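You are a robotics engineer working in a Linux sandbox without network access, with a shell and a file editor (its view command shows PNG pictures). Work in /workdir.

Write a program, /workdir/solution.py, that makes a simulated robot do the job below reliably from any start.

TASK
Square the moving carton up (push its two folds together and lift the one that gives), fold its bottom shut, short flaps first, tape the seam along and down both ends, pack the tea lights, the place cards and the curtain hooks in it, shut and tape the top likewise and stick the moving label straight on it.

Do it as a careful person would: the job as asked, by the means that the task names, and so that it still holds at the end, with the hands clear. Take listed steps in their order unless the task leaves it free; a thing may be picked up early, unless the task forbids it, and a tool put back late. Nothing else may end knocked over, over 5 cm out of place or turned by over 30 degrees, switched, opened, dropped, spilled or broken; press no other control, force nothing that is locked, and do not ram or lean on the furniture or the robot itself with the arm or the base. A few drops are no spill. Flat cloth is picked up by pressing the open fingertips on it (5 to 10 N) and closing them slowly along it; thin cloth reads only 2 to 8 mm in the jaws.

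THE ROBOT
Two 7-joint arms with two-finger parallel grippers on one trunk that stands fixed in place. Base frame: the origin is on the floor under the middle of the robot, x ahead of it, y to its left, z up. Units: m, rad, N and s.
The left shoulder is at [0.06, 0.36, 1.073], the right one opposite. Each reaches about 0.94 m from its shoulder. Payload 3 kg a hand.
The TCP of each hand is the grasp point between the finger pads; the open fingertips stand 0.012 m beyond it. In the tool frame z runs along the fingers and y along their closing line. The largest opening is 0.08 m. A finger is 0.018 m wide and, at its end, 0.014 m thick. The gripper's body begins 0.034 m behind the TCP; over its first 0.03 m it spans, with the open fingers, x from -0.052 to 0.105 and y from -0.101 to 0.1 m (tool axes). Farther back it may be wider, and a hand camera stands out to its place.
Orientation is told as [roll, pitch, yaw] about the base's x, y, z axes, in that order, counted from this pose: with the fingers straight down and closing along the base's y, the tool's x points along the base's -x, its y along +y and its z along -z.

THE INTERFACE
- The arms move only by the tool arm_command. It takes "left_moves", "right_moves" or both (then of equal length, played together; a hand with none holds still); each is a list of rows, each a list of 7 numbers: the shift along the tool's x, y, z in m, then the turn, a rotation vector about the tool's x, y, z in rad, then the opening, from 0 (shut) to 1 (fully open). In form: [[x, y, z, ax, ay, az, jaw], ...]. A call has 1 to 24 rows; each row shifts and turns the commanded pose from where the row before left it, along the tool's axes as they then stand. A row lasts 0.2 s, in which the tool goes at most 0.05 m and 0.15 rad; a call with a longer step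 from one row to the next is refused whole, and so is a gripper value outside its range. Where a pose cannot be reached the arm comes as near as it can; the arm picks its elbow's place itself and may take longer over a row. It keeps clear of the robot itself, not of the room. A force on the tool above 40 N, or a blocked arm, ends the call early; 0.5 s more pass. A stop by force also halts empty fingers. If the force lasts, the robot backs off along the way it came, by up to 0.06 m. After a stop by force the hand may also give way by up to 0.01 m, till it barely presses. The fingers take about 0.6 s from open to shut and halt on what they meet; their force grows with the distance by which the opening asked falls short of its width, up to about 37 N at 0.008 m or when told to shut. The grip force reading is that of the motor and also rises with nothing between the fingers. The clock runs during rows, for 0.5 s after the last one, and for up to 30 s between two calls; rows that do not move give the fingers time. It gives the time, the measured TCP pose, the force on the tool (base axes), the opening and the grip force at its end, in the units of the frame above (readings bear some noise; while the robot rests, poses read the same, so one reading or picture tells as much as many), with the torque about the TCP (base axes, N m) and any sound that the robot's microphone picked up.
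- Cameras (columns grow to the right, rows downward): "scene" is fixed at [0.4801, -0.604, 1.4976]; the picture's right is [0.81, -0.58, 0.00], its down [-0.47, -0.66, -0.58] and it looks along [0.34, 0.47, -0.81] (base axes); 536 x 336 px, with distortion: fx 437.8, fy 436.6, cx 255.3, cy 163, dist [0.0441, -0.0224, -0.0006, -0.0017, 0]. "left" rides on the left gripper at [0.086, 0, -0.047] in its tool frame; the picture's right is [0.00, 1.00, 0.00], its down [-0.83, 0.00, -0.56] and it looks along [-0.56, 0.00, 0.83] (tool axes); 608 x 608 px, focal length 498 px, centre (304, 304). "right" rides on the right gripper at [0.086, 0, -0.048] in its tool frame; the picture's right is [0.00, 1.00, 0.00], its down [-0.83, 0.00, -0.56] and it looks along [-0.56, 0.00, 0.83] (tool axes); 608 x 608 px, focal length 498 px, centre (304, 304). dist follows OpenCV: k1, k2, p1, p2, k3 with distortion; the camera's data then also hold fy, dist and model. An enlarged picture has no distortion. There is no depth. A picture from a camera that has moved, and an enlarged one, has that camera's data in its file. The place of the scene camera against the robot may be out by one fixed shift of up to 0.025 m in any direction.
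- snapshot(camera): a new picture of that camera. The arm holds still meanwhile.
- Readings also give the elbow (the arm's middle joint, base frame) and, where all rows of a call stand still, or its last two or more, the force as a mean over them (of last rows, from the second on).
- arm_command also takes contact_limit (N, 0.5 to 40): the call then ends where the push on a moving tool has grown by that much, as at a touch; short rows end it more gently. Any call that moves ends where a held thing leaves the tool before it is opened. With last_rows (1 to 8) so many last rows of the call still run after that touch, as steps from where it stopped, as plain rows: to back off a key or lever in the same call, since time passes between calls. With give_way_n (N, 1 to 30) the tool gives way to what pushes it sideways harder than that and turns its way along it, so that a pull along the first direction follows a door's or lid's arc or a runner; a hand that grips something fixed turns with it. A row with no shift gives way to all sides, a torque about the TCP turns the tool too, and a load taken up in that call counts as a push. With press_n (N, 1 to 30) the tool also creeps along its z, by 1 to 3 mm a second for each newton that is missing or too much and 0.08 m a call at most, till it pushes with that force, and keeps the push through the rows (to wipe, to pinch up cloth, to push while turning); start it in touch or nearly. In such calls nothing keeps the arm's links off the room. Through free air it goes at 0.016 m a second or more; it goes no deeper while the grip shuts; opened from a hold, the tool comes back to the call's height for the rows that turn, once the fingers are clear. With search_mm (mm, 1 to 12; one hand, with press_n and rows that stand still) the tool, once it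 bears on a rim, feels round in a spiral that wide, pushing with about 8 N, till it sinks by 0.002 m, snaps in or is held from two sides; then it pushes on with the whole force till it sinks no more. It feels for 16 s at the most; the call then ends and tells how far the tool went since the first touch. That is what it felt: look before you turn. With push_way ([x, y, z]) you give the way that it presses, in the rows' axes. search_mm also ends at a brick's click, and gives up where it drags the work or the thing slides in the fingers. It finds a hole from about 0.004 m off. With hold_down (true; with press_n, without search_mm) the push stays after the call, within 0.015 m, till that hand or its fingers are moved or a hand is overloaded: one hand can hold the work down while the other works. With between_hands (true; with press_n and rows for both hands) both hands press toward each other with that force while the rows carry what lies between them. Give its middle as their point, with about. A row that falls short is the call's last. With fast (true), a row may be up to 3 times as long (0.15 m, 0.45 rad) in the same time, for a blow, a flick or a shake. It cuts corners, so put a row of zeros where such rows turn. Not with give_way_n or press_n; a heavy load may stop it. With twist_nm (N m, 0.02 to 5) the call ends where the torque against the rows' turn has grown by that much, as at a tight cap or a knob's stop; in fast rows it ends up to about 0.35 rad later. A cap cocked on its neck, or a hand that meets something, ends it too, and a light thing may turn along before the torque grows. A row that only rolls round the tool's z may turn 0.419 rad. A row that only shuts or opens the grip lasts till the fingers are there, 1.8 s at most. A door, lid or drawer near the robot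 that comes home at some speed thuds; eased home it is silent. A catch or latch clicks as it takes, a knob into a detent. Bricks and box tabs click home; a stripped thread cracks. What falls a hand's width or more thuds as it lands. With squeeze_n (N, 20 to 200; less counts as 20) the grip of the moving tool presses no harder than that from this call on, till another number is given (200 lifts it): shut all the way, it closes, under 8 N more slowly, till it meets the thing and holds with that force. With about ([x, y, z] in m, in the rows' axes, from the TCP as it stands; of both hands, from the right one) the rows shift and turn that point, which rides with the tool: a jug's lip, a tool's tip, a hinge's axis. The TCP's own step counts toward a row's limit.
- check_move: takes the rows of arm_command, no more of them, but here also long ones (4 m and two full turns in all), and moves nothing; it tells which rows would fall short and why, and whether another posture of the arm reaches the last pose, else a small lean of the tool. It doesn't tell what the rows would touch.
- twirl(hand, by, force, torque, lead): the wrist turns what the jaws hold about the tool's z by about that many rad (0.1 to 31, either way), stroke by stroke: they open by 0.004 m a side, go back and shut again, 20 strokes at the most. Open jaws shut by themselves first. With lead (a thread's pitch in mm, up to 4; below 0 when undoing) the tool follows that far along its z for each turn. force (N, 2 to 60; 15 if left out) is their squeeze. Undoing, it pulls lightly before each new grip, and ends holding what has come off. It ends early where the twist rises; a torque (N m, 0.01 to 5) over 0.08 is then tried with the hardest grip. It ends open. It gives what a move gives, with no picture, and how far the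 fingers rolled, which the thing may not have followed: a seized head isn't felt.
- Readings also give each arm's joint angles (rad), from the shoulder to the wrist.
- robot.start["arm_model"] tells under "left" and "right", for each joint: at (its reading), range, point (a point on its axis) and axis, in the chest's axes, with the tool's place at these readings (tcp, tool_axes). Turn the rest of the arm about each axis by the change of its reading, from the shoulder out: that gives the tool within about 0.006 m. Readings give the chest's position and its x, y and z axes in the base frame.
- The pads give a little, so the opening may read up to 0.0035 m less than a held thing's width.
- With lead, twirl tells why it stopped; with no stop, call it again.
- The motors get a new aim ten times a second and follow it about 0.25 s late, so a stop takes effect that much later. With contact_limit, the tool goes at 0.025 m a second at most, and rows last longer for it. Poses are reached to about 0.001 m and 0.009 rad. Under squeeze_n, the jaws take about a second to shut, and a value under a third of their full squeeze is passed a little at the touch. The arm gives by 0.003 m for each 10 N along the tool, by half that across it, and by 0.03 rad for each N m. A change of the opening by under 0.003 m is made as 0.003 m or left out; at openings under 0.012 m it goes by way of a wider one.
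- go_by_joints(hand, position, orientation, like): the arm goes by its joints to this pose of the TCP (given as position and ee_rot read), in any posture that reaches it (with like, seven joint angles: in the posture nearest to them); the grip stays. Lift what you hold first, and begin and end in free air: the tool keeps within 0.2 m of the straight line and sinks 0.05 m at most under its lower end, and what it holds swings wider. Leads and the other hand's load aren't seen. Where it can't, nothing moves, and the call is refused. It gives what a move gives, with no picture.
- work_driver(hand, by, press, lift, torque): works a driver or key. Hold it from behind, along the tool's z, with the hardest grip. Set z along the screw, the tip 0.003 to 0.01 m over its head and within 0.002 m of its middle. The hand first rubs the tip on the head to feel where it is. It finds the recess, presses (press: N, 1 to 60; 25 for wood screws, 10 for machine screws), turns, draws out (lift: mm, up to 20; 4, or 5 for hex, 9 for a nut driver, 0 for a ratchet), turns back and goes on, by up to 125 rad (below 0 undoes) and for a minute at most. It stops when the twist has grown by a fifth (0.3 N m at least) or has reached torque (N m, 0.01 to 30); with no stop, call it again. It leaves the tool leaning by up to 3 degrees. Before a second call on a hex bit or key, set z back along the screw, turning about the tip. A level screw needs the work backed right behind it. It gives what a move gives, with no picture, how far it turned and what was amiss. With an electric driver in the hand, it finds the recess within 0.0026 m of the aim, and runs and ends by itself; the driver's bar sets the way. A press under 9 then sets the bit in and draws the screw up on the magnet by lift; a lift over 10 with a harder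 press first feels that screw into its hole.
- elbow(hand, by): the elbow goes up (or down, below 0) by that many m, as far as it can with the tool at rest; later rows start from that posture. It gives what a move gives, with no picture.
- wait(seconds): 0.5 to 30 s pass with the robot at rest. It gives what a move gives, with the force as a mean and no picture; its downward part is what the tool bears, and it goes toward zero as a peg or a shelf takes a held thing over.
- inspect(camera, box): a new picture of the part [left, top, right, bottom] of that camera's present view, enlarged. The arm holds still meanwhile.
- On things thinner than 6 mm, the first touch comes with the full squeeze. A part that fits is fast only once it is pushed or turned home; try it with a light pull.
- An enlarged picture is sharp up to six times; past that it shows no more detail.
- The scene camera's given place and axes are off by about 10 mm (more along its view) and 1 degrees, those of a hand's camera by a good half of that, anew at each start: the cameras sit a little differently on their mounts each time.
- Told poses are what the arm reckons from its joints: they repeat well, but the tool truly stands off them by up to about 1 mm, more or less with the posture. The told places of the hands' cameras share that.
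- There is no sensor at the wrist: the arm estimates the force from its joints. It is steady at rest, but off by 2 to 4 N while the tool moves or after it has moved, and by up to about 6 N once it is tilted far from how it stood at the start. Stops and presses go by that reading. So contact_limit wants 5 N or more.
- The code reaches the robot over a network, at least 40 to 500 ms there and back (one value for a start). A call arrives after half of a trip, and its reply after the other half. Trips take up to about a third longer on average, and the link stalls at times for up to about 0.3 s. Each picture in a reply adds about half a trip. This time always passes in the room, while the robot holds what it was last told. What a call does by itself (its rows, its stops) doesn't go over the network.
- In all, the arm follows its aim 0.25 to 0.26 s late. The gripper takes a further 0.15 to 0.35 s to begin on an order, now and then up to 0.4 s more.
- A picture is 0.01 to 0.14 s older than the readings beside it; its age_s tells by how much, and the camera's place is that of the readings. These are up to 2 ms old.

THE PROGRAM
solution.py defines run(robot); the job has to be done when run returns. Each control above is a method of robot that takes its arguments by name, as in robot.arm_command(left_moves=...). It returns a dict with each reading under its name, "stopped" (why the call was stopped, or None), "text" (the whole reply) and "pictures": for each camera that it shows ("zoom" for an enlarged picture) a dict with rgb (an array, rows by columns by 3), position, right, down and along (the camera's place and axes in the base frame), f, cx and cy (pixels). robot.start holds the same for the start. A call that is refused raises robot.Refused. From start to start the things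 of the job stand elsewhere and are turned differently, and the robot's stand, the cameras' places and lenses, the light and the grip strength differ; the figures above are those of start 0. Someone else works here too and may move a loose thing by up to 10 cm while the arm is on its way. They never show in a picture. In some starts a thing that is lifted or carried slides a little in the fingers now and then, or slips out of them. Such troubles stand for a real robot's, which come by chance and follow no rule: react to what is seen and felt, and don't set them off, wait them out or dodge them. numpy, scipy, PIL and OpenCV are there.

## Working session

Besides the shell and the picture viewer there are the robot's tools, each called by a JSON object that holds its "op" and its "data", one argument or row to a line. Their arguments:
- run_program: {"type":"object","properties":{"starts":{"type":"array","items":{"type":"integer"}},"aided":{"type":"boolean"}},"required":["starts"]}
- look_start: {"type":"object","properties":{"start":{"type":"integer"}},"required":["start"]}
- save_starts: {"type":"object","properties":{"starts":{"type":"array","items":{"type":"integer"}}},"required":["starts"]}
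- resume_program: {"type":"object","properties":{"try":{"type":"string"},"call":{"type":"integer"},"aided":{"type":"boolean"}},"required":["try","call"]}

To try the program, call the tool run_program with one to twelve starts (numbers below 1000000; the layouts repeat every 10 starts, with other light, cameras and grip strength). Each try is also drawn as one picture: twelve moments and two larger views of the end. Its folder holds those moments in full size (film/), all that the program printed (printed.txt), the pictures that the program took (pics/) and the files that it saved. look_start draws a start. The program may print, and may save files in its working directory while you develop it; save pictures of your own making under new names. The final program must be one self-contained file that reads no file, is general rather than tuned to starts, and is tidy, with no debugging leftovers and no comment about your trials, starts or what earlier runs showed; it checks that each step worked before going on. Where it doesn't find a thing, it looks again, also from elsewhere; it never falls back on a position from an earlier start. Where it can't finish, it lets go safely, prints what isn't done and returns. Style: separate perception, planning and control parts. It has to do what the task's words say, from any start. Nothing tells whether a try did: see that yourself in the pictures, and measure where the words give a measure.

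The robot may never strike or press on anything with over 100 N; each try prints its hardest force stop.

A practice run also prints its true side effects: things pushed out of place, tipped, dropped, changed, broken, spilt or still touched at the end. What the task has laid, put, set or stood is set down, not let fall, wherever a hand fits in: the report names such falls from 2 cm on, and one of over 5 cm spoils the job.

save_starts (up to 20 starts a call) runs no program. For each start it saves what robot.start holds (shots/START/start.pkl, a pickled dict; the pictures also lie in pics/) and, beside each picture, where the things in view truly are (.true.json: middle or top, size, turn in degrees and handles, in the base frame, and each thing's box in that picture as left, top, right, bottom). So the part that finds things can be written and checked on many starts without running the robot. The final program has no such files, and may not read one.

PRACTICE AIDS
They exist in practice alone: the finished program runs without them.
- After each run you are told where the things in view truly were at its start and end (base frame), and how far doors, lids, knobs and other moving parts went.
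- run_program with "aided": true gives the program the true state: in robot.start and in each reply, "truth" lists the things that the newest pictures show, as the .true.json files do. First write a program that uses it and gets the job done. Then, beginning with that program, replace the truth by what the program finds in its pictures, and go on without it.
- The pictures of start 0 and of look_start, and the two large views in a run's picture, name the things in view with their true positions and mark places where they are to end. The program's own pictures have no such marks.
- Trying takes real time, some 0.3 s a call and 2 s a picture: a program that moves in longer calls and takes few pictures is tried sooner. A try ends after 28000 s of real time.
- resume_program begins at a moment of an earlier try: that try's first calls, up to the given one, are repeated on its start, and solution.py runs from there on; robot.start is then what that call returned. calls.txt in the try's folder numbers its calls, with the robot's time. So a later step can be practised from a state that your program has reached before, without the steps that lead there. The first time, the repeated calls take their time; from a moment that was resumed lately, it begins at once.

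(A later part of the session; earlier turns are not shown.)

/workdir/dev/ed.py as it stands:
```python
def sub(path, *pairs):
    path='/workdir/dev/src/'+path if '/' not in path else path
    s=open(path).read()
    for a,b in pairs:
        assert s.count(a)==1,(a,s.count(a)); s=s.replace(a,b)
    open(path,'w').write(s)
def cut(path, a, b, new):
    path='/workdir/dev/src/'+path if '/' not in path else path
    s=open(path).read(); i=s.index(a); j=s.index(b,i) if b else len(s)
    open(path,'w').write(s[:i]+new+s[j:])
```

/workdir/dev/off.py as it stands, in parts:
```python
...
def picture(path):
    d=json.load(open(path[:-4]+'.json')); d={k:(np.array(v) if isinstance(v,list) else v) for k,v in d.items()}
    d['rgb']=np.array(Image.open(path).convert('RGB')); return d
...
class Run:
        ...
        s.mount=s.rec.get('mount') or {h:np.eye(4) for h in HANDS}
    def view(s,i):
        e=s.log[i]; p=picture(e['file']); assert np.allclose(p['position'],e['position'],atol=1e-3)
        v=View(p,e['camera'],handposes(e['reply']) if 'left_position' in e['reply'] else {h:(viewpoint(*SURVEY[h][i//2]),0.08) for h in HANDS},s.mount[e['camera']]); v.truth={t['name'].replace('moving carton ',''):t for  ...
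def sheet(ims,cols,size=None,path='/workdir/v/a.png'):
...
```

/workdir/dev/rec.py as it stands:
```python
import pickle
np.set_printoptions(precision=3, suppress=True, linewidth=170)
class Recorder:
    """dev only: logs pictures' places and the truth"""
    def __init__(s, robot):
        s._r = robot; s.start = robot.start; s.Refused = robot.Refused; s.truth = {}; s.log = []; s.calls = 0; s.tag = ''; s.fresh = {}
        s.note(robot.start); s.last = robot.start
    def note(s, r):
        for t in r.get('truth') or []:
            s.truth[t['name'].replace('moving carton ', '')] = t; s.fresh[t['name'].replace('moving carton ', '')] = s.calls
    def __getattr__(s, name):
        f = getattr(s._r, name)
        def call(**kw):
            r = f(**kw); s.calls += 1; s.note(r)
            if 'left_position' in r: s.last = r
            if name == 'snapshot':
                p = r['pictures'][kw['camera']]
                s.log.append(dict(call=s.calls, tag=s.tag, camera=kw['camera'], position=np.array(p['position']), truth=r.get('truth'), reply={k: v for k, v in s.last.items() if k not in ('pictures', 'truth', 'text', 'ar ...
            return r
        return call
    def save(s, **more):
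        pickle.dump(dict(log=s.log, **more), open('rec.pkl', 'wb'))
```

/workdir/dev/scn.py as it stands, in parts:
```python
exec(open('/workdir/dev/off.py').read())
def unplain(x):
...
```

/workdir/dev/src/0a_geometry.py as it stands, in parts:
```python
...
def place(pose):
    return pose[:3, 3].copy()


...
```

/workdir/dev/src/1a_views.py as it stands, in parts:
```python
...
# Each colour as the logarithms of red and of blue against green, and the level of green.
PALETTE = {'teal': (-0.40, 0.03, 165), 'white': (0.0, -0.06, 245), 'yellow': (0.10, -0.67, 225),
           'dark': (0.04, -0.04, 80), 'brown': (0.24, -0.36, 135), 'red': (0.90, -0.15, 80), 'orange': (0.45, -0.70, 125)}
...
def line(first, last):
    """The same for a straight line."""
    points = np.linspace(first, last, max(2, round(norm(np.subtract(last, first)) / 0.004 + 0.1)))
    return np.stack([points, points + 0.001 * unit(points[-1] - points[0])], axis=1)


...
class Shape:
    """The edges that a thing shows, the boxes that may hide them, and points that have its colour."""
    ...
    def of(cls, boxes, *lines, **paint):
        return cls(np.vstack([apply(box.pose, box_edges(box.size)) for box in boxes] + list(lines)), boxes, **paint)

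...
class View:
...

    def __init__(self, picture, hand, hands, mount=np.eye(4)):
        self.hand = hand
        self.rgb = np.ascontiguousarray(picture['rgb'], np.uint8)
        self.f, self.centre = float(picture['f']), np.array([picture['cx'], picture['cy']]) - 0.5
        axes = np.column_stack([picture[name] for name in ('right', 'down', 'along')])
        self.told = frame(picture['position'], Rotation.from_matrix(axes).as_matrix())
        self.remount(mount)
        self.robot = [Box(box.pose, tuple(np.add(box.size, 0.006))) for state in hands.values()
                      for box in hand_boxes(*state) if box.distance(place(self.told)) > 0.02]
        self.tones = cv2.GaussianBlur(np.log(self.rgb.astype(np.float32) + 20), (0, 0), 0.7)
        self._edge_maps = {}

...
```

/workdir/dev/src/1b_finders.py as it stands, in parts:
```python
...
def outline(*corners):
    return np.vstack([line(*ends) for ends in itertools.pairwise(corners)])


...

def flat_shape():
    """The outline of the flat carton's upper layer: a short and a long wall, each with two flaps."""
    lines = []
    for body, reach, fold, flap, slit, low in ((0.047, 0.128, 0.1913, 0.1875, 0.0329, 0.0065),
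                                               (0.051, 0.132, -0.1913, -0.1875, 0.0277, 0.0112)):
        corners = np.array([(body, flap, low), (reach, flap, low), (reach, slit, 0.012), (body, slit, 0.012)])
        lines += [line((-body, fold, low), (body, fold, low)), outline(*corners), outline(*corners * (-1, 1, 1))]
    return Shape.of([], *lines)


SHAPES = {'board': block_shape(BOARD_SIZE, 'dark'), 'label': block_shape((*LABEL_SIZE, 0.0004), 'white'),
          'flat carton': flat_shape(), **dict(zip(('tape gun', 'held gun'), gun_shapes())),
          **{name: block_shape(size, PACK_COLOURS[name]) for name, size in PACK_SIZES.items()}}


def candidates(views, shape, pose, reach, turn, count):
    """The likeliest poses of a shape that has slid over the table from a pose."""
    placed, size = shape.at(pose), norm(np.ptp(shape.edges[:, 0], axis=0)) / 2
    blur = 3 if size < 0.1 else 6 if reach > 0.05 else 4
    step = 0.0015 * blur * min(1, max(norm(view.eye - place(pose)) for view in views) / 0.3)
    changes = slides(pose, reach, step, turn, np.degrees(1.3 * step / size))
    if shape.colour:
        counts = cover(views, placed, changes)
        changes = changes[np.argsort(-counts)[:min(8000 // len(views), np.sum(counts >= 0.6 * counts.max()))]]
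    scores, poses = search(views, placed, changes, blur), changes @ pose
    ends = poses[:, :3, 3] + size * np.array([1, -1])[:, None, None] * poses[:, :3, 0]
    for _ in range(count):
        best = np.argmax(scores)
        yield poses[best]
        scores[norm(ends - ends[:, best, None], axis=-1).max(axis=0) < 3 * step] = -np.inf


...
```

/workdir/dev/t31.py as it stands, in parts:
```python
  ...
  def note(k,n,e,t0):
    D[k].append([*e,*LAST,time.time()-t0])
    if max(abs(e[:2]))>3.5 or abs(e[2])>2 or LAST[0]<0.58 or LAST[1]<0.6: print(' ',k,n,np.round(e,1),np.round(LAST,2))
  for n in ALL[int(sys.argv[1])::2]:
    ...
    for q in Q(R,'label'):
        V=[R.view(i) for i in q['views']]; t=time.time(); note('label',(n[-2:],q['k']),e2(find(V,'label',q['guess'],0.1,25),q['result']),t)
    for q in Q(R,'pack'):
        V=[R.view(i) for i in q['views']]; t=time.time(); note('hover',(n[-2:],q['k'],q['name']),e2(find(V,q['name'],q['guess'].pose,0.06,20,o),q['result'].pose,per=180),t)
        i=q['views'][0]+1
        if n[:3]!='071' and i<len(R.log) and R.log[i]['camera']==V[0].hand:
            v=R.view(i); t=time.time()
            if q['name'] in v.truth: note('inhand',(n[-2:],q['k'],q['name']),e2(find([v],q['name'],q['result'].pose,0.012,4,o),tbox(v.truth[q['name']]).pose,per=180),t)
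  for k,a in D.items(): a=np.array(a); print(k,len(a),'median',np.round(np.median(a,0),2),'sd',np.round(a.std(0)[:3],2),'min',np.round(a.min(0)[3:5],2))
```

View /workdir/v/a.png

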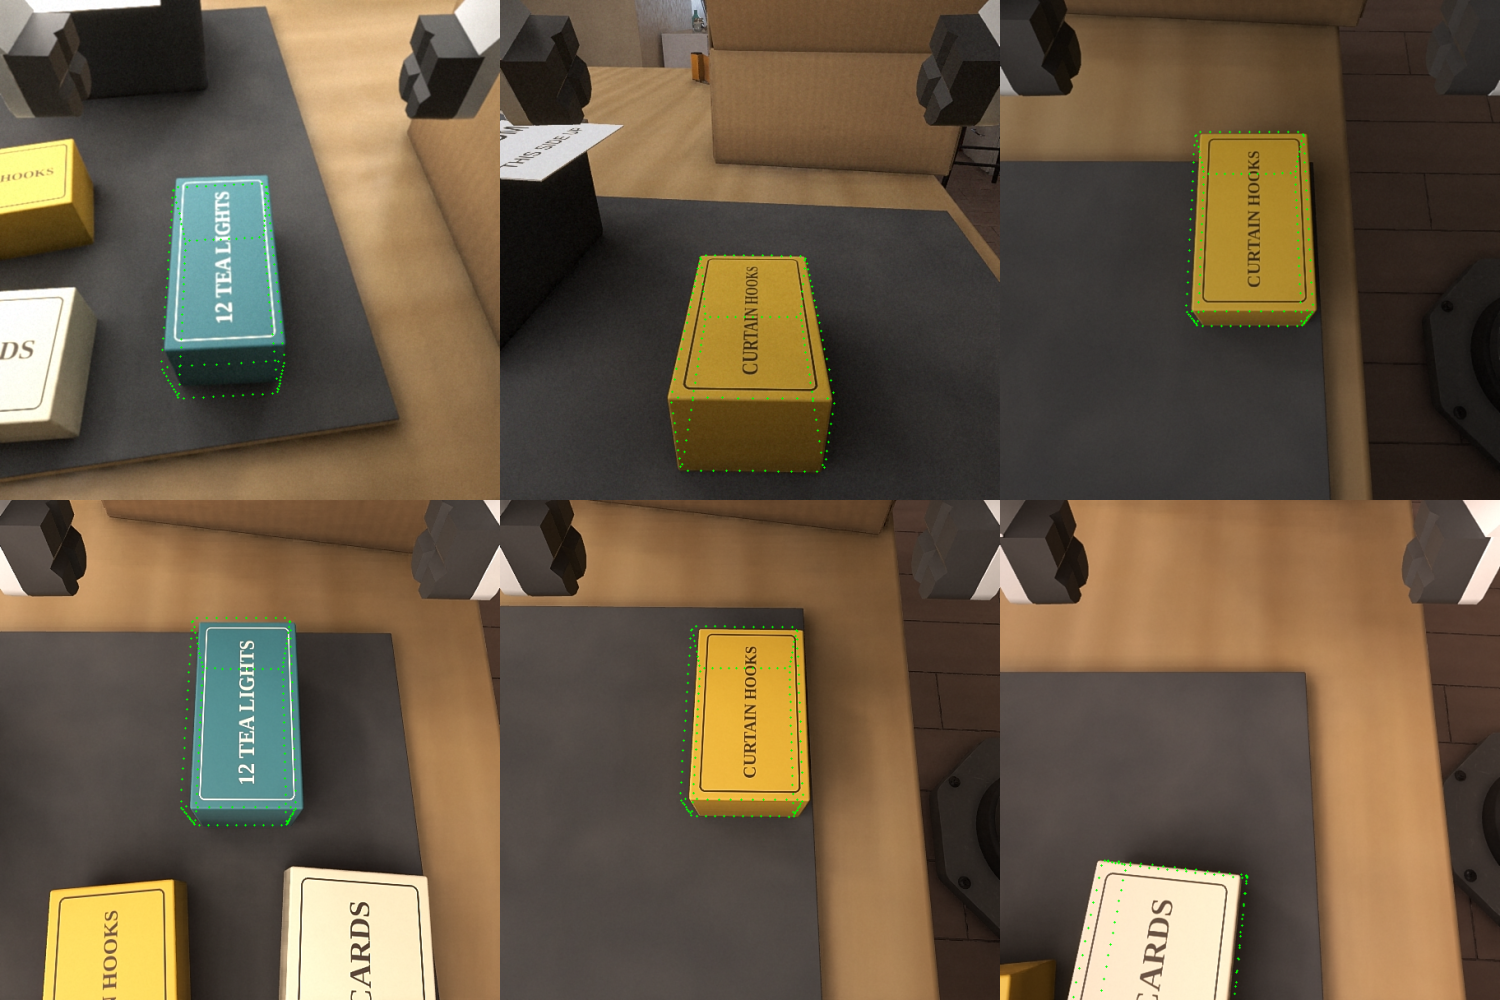

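```bash
cd /workdir; python3 - <<'E'
exec(open('dev/ed.py').read())
sub('1a_views.py',("'teal': (-0.40, 0.03, 165), 'white': (0.0, -0.06, 245), 'yellow': (0.10, -0.67, 225)","'teal': (-0.40, 0.03, 135), 'white': (0.02, -0.08, 230), 'yellow': (0.16, -0.85, 200)"),
('''hands, mount=np.eye(4)):
        self.hand = hand
        self.rgb = np.ascontiguousarray(picture['rgb'], np.uint8)
        self.f, self.centre = float(picture['f']), np.array([picture['cx'], picture['cy']]) - 0.5
''','''hands, mount, scale=1.0):
        self.hand = hand
        self.rgb = cv2.resize(np.ascontiguousarray(picture['rgb'], np.uint8), None, fx=scale, fy=scale,
                              interpolation=cv2.INTER_AREA)
        self.f, self.centre = scale * picture['f'], scale * np.array([picture['cx'], picture['cy']]) - 0.5
'''))
sub('dev/off.py',("def view(s,i):","def view(s,i,scale=1.0):"),(",s.mount[e['camera']]); v.truth",",s.mount[e['camera']],scale); v.truth"))
cut('1b_finders.py','def flat_shape','SHAPES =','''def flat_shape():
    """The flat carton's upper layer, a short and a long wall with two flaps each; the slits count most."""
    lines = []
    for body, reach, fold, flap, slit, low in ((0.047, 0.128, 0.1913, 0.1875, 0.0329, 0.0065),
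                                               (0.051, 0.132, -0.1913, -0.1875, 0.0277, 0.0112)):
        lines += [line((-body, fold, low), (body, fold, low)), line((-reach, flap, 0.002), (-reach, slit, 0.002))]
        for side in (1, -1):
            corners = np.array([(body, flap, low), (reach, flap, low), (reach, slit, 0.012), (body, slit, 0.012)])
            corners[:, 0] *= side
            lines += [outline(*corners)] + 3 * [line(*corners[2:])]
    return Shape.of([], *lines)


''')
sub('1b_finders.py',("min(1, max(norm(view.eye - place(pose)) for view in views) / 0.3)","min(1, 1500 * max(norm(view.eye - place(pose)) / view.f for view in views))"))
sub('dev/t31.py',("V=[R.view(i) for i in q['views']]; t=time.time(); note('hover'","V=[R.view(i,0.4) for i in q['views']]; t=time.time(); note('hover'"),("n[:3]!='071'","n[:3]=='080'"),("v=R.view(i); t=","v=R.view(i,0.25); t="),("q['result'].pose,0.012,4,o)","q['result'].pose,0.045,3,o,replace(SHAPES[q['name']],colour=None))"),
("V=[R.view(i) for i in q['views']]; t=time.time(); note('label'","V=[R.view(i,0.7) for i in q['views']]; t=time.time(); note('label'"),("or abs(e[2])>2 or","or abs(e[2])>3 or"))
E
export OMP_NUM_THREADS=1 OPENBLAS_NUM_THREADS=1; python3 dev/t31.py 0 > /tmp/o1 2>&1 & python3 dev/t31.py 1 > /tmp/o2 2>&1; wait; cat /tmp/o1 /tmp/o2 | tr -s ' '
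```

```text
 hover ('32', 20, 'tea lights') [ 5.6 -0.8 -0.1] [0.73 1. ]
 flat ('40', 4) [-3.6 -0.7 0.5] [0.6 1. ]
 flat ('40', 5) [-4.3 -1. -0.4] [0.69 1. ]
 flat ('42', 4) [-4.5 -0. -0. ] [0.73 1. ]
 flat ('48', 2) [-3.8 0.6 -0. ] [0.72 1. ]
 flat ('48', 4) [-3.8 0.7 -0. ] [0.72 1. ]
 flat ('48', 5) [-3.8 0.5 0.1] [0.69 1. ]
 inhand ('50', 21, 'tea lights') [-0.8 -0.2 -1.8] [0.57 1. ]
 inhand ('53', 20, 'tea lights') [1.3 0.7 2.9] [0.56 1. ]
 inhand ('53', 22, 'tea lights') [ 0.3 -0.6 -2.3] [0.5 1. ]
 inhand ('53', 27, 'curtain hooks') [ 0.6 -0.3 1.2] [0.57 1. ]
 inhand ('55', 20, 'tea lights') [ 1.5 -1.2 4.1] [0.45 1. ]
 inhand ('55', 24, 'place cards') [ 1.2 -2.7 2.3] [0.56 1. ]
 hover ('55', 25, 'place cards') [61. 1.6 -0.6] [0.29 0.25]
 inhand ('58', 21, 'tea lights') [-74.8 -11.1 7.2] [0.41 1. ]
 inhand ('58', 23, 'place cards') [-2.3 21.5 -0.5] [0.57 1. ]
flat 46 median [-0.27 -0.01 -0.08 0.76 1. 0.65] sd [1.82 0.68 0.35] min [0.6 1. ]
gun 22 median [-1.67 -0.68 0.97 0.72 1. 0.18] sd [1.33 0.77 0.56] min [0.63 0.88]
hover 34 median [ 0.01 -0.47 -0.12 0.75 1. 0.05] sd [10.38 1.12 0.31] min [0.29 0.25]
label 4 median [-0.13 0.56 -0.47 0.82 0.88 0.12] sd [0.61 0.44 0.31] min [0.76 0.75]
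inhand 15 median [ 0.29 -0.37 1.15 0.57 1. 0.03] sd [18.77 6.36 2.37] min [0.41 1. ]
 flat ('31', 3) [-5.1 0.7 0.3] [0.7 1. ]
 flat ('33', 3) [-39.5 1.7 -0.8] [0.54 1. ]
 flat ('33', 4) [-4.1 0.8 0. ] [0.69 1. ]
 flat ('39', 2) [-40.5 0.8 0.1] [0.52 1. ]
 flat ('43', 2) [-3.9 -0.9 -0.2] [0.71 1. ]
 flat ('43', 4) [-3.9 -0.9 -0.2] [0.71 1. ]
 flat ('43', 5) [-4.5 -0.3 -0.1] [0.71 1. ]
 flat ('49', 2) [-39.9 -1.4 -0. ] [0.54 1. ]
 flat ('49', 4) [-39.9 -1.3 -0.1] [0.54 1. ]
 inhand ('51', 20, 'tea lights') [1.4 0.2 1.4] [0.55 1. ]
 inhand ('51', 22, 'tea lights') [-0.6 -5.1 -2.9] [0.48 1. ]
 hover ('51', 24, 'place cards') [-0.6 -3.7 0. ] [0.8 1. ]
 inhand ('51', 24, 'place cards') [-0.9 -4.6 0.6] [0.63 1. ]
 inhand ('51', 26, 'curtain hooks') [ 0.1 -3. -2.6] [0.52 1. ]
 inhand ('51', 27, 'curtain hooks') [ 0. -4.6 -3.2] [0.49 1. ]
 inhand ('54', 20, 'tea lights') [ 0.6 -0.9 -1. ] [0.55 1. ]
 inhand ('54', 22, 'tea lights') [-0.1 0.2 2.2] [0.49 1. ]
 inhand ('54', 23, 'tea lights') [-1. 2.9 -2. ] [0.5 1. ]
 hover ('54', 27, 'curtain hooks') [ 2. -1.5 0.6] [0.52 1. ]
 inhand ('54', 27, 'curtain hooks') [ 0.4 -2.9 -2.7] [0.48 1. ]
 inhand ('54', 28, 'curtain hooks') [5. 1. 0.6] [0.49 1. ]
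 flat ('56', 2) [-3.5 0.3 -0.5] [0.73 1. ]
flat 41 median [-0.63 -0.03 -0.09 0.8 1. 0.65] sd [11.65 0.8 0.29] min [0.52 1. ]
gun 22 median [-0.11 -0.57 1.47 0.74 1. 0.19] sd [1.44 0.86 0.54] min [0.63 0.88]
hover 38 median [ 0.4 -0.15 0.2 0.73 1. 0.05] sd [1.17 1.23 0.3 ] min [0.52 1. ]
label 2 median [ 0.09 -0.56 -0.15 0.79 0.94 0.1 ] sd [1.48 1.05 0.09] min [0.74 0.88]
inhand 11 median [ 0.1 -0.89 -0.99 0.5 1. 0.03] sd [1.69 2.58 1.82] min [0.48 1. ]
```

```bash
cd /workdir; ls dev dev/src; wc -l dev/src/*; cat dev/build.py
```

```text
dev:
aid.py
base0.py
build.py
cal
cf.py
e1.py
e2.py
e3.py
e4.py
ed.py
ik.py
kin.py
lay.py
lib1.py
lib2.py
mont.py
off.py
old_views.py
rec.py
scn.py
show.py
src
src_080
sv.py
t1.py
t10.py
t11.py
t12.py
t13.py
t14.py
t15.py
t16.py
t17.py
t18.py
t19.py
t2.py
t20.py
t21.py
t22.py
t23.py
t24.py
t25.py
t26.py
t27.py
t28.py
t29.py
t3.py
t30.py
t31.py
t4.py
t5.py
t6.py
t7.py
t8.py
t9.py
util.py
x1.py
x2.py
x3.py
x4.py
x5.py
x6.py

dev/src:
0a_geometry.py
0b_models.py
1a_views.py
1b_finders.py
2_planning.py
3_control.py
4_job.py
  138 dev/src/0a_geometry.py
  124 dev/src/0b_models.py
  263 dev/src/1a_views.py
  221 dev/src/1b_finders.py
  415 dev/src/2_planning.py
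  140 dev/src/3_control.py
  387 dev/src/4_job.py
 1688 total
"""build.py [from=RUN:STEP] [last=N] [aid=a,b|none] -> solution.py"""
import sys,glob,pickle,base64
o=dict(a.split('=') for a in sys.argv[1:])
src=''.join(open(f).read() for f in sorted(glob.glob('/workdir/dev/src/*.py')))
state,first,call0='',0,0
if 'from' in o:
    run,first=o['from'].split(':'); first=int(first); d=sorted(glob.glob('/workdir/runs/%s*'%run))[-1]
    call0,st=pickle.load(open(d+'/rec.pkl','rb'))['states'][first]; state=base64.b64encode(st).decode(); print('resume',d.split('/')[-1],'call',call0)
call0=int(o.get('call',call0))
aid=o.get('aid','scene,flat,carton,gun,pack,label'); aid=[] if aid=='none' else aid.split(',')
src+='SNAP=%r\n'%o.get('snap','').split(',')+'FIRST,LAST,CALL0,AID=%d,%d,%d,%r\nSTATE=%r\n'%(first,int(o.get('last',99)),call0,aid,state)+open('/workdir/dev/rec.py').read()+open('/workdir/dev/aid.py').read()
if 'extra' in o: src+=open(o['extra']).read()
open('/workdir/solution.py','w').write(src); exec(compile(src,'solution.py','exec'),{'__name__':'__main__'})
```

```bash
cd /workdir; cat dev/src/0a_geometry.py dev/src/0b_models.py
```

```text
"""Erect a moving carton, tape its bottom, pack it, tape its top and label it.

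Parts: geometry, perception (what is where), planning (hand poses for each
step), control (arm motion) and the job, which looks, acts and checks in turn.
Lengths are in m and angles in degrees; poses are 4 x 4 matrices in the base frame.
"""
import itertools
from dataclasses import dataclass, replace
from functools import cached_property, lru_cache

import cv2
import numpy as np
from numpy.linalg import inv, norm
from scipy.optimize import least_squares
from scipy.spatial.transform import Rotation


class Trouble(Exception):
    """A step did not go as planned."""


# ---------------------------------------------------------------------------
# Geometry
# ---------------------------------------------------------------------------

X, Y, Z = np.eye(3)
HANDS = ('left', 'right')
SIDE = {'left': 1, 'right': -1}


def sin(degrees):
    return np.sin(np.radians(degrees))


def cos(degrees):
    return np.cos(np.radians(degrees))


def wrap(degrees, period=360):
    return (degrees + period / 2) % period - period / 2


def unit(vector):
    vector = np.asarray(vector, float)
    return vector / norm(vector, axis=-1, keepdims=True)


def frame(origin=(0, 0, 0), axes=np.eye(3)):
    pose = np.eye(4)
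    pose[:3, :3], pose[:3, 3] = axes, origin
    return pose


def shift(x=0.0, y=0.0, z=0.0):
    return frame((x, y, z))


def rx(degrees):
    c, s = cos(degrees), sin(degrees)
    return frame(axes=[[1, 0, 0], [0, c, -s], [0, s, c]])


def ry(degrees):
    c, s = cos(degrees), sin(degrees)
    return frame(axes=[[c, 0, s], [0, 1, 0], [-s, 0, c]])


def rz(degrees):
    c, s = cos(degrees), sin(degrees)
    return frame(axes=[[c, -s, 0], [s, c, 0], [0, 0, 1]])


def nudge(change):
    """The pose for a shift (m) followed by a rotation vector (degrees)."""
    return frame(change[:3], cv2.Rodrigues(np.radians(change[3:6]))[0])


def apply(pose, points):
    points = np.asarray(points, float)
    return (points.reshape(-1, 3) @ pose[:3, :3].T + pose[:3, 3]).reshape(points.shape)


def place(pose):
    return pose[:3, 3].copy()


def heading(pose):
    return np.degrees(np.arctan2(pose[1, 0], pose[0, 0]))


def turn_between(first, second):
    """The rotation vector (rad, in the first pose's axes) that leads to the second."""
    return Rotation.from_matrix(first[:3, :3].T @ second[:3, :3]).as_rotvec()


def apart(first, second):
    """The distance and the angle between two poses."""
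    return norm(place(first) - place(second)), np.degrees(norm(turn_between(first, second)))


def between(first, second, share):
    turn = Rotation.from_rotvec(share * turn_between(first, second)).as_matrix()
    return frame(place(first) + share * (place(second) - place(first)), first[:3, :3] @ turn)


def pointing(along, camera_side):
    """Tool axes with the fingers along one direction and the camera toward the other."""
    z = unit(along)
    x = unit(camera_side - z * np.dot(camera_side, z))
    return frame(axes=np.column_stack([x, np.cross(z, x), z]))


def span(first, last, step):
    """Evenly spaced values from first to last, at most step apart."""
    return np.linspace(first, last, int(np.ceil(abs(last - first) / step - 1e-9)) + 1)


@dataclass
class Box:
    pose: np.ndarray
    size: tuple

    def distance(self, points):
        """How far each point lies outside the box (below 0 inside)."""
        beyond = np.abs(apply(inv(self.pose), points)) - np.array(self.size) / 2
        return norm(np.maximum(beyond, 0), axis=-1) + np.minimum(beyond.max(axis=-1), 0)

    def corners(self):
        signs = np.array(list(itertools.product((-1, 1), repeat=3)))
        return apply(self.pose, signs * np.array(self.size) / 2)


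def box_from(pose, x, y, z):
    """The box that covers these ranges in the axes of a pose."""
    ranges = np.array([x, y, z], float)
    return Box(pose @ frame(ranges.mean(axis=1)), tuple(np.abs(ranges[:, 1] - ranges[:, 0])))


# ---------------------------------------------------------------------------
# What the things and the hands measure
# ---------------------------------------------------------------------------

TABLE = 0.74
BOARD_SIZE = (0.35, 0.26, 0.009)
BOARD_TOP = TABLE + BOARD_SIZE[2]
PACK_SIZES = {'tea lights': (0.082, 0.042, 0.042), 'place cards': (0.095, 0.052, 0.030),
              'curtain hooks': (0.075, 0.045, 0.034)}
PACK_COLOURS = {'tea lights': 'teal', 'place cards': 'white', 'curtain hooks': 'yellow'}
LABEL_SIZE = (0.114, 0.076)
LABEL_HEIGHT = 0.824

# The carton: between the middles of its walls, and from the middle of a wall to its hinges.
LENGTH, WIDTH, FLAP, PLY = 0.223, 0.164, 0.080, 0.0035
LONG_HINGE, SHORT_HINGE, FACE = 0.051, 0.047, 0.049
STANDING, CLOSED = LONG_HINGE + FLAP, LONG_HINGE + PLY / 2
FLAT_WIDTH = 0.383
FLAPS = NEAR, FAR, LEFT, RIGHT = range(4)

# The tape gun, from the middle of its roller; it lies on its side, the handle toward -y.
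ROLLER_RADIUS, ROLL_RADIUS, ROLL_CENTRE = 0.012, 0.0545, (-0.0625, -0.1065)
HANDLE = (-0.050, -0.028), (-0.297, -0.168), (-0.017, 0.017)
PLATE = (-0.081, -0.078), (-0.081, -0.184), (-0.024, -0.184), (-0.013, -0.050), (-0.002, -0.005), (-0.012, 0.001)
GRIP_SPOT, GUN_HEIGHT = (-0.039, -0.190), TABLE + 0.029

OPENING, TIP, FINGER = 0.08, 0.012, 0.009
SHOULDER = {hand: np.array([0.06, 0.36 * SIDE[hand], 1.073]) for hand in HANDS}
CAMERA = shift(0.086, 0, -0.047) @ ry(-34.26) @ rz(90)


def hand_boxes(pose, gap, fingers=True):
    parts = [((-0.024, 0.024), (-0.101, 0.101), (-0.105, -0.034)),
             ((-0.052, 0.0), (-0.018, 0.018), (-0.080, -0.042)),
             ((0.0, 0.112), (-0.018, 0.018), (-0.080, -0.047)),
             ((-0.047, 0.047), (-0.047, 0.047), (-0.300, -0.105))]
    for side in (1, -1) if fingers else ():
        parts.append(((-FINGER, FINGER), (side * gap / 2, side * (gap / 2 + 0.014)), (-0.008, TIP)))
        parts.append(((-0.011, 0.011), (side * gap / 2, side * (gap / 2 + 0.024)), (-0.034, -0.008)))
    return [box_from(pose, *part) for part in parts]


def gun_boxes(pose):
    """Boxes that cover the handle, the roll and the head."""
    hub = pose @ shift(*ROLL_CENTRE)
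    roll = [box_from(hub @ rz(turn), (-0.052, 0.052), (-0.0215, 0.0215), (-0.029, 0.024))
            for turn in (0, 45, 90, 135)]
    return [box_from(pose, *HANDLE), box_from(pose, (-0.05, 0.012), (-0.06, 0.012), (-0.029, 0.026)),
            Box(hub, (0.028, 0.028, 0.058)), *roll]


def feeder_box(label):
    return box_from(label, (-0.034, 0.086), (-0.060, 0.060), (BOARD_TOP - LABEL_HEIGHT, 0))


def label_box(label):
    return Box(label, (*LABEL_SIZE, 0.0004))


@dataclass(frozen=True)
class Carton:
    """The opened carton: x runs along its seam and z toward the flaps called upper."""

    pose: np.ndarray
    corner: float = 90.0
    upper: tuple = (0.0, 0.0, 0.0, 0.0)
    lower: tuple = (0.0, 0.0, 0.0, 0.0)

    @property
    def face(self):
        """The middle of the plane in which the upper flaps are hinged."""
        return self.pose @ shift(z=FACE)

    @property
    def loose_flaps(self):
        """The upper flaps that are neither pressed flat nor caught under a long one."""
        free = FLAPS if max(self.upper[LEFT:]) < 25 else (LEFT, RIGHT)
        return [flap for flap in free if self.upper[flap] < 89]

    def folded(self, angles):
        return replace(self, upper=tuple(angles.get(flap, old) for flap, old in enumerate(self.upper)))

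    def wall(self, flap):
        """A wall's middle, with x along it and y inward, and its length."""
        if flap in (NEAR, FAR):
            side = 1 if flap == FAR else -1
            return self.pose @ shift(side * LENGTH / 2) @ rz(self.corner + 90 - 90 * side), WIDTH
        side = 1 if flap == LEFT else -1
        middle = side * WIDTH / 2 * np.array([cos(self.corner), sin(self.corner)])
        return self.pose @ shift(*middle) @ rz(90 + 90 * side), LENGTH

    def flap_box(self, flap, end=1):
        wall, length = self.wall(flap)
        hinge = SHORT_HINGE if flap in (NEAR, FAR) else LONG_HINGE
        angle = (self.upper if end > 0 else self.lower)[flap]
        half = length / 2 - (0.0055 if flap in (NEAR, FAR) else 0.0015)
        return box_from(wall @ shift(z=end * hinge) @ rx(-end * angle),
                        (-half, half), (-PLY / 2, PLY / 2), (0, end * FLAP))

    def boxes(self):
        walls = []
        for flap in FLAPS:
            wall, length = self.wall(flap)
            height = 2 * (SHORT_HINGE if flap in (NEAR, FAR) else LONG_HINGE)
            walls.append(Box(wall, (length + (-PLY if flap in (NEAR, FAR) else PLY), PLY, height)))
        return walls + [self.flap_box(flap, end) for end in (1, -1) for flap in FLAPS]


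@dataclass
class Scene:
    """What lies on the table besides the carton."""

    table_edge: float
    board: Box
    label: np.ndarray
    gun: np.ndarray
    packs: dict

    def obstacles(self, without=None):
        packs = [box for name, box in self.packs.items() if name != without]
        gun = [] if without == 'gun' else gun_boxes(self.gun)
        return [self.board, feeder_box(self.label), label_box(self.label), *gun, *packs]
```

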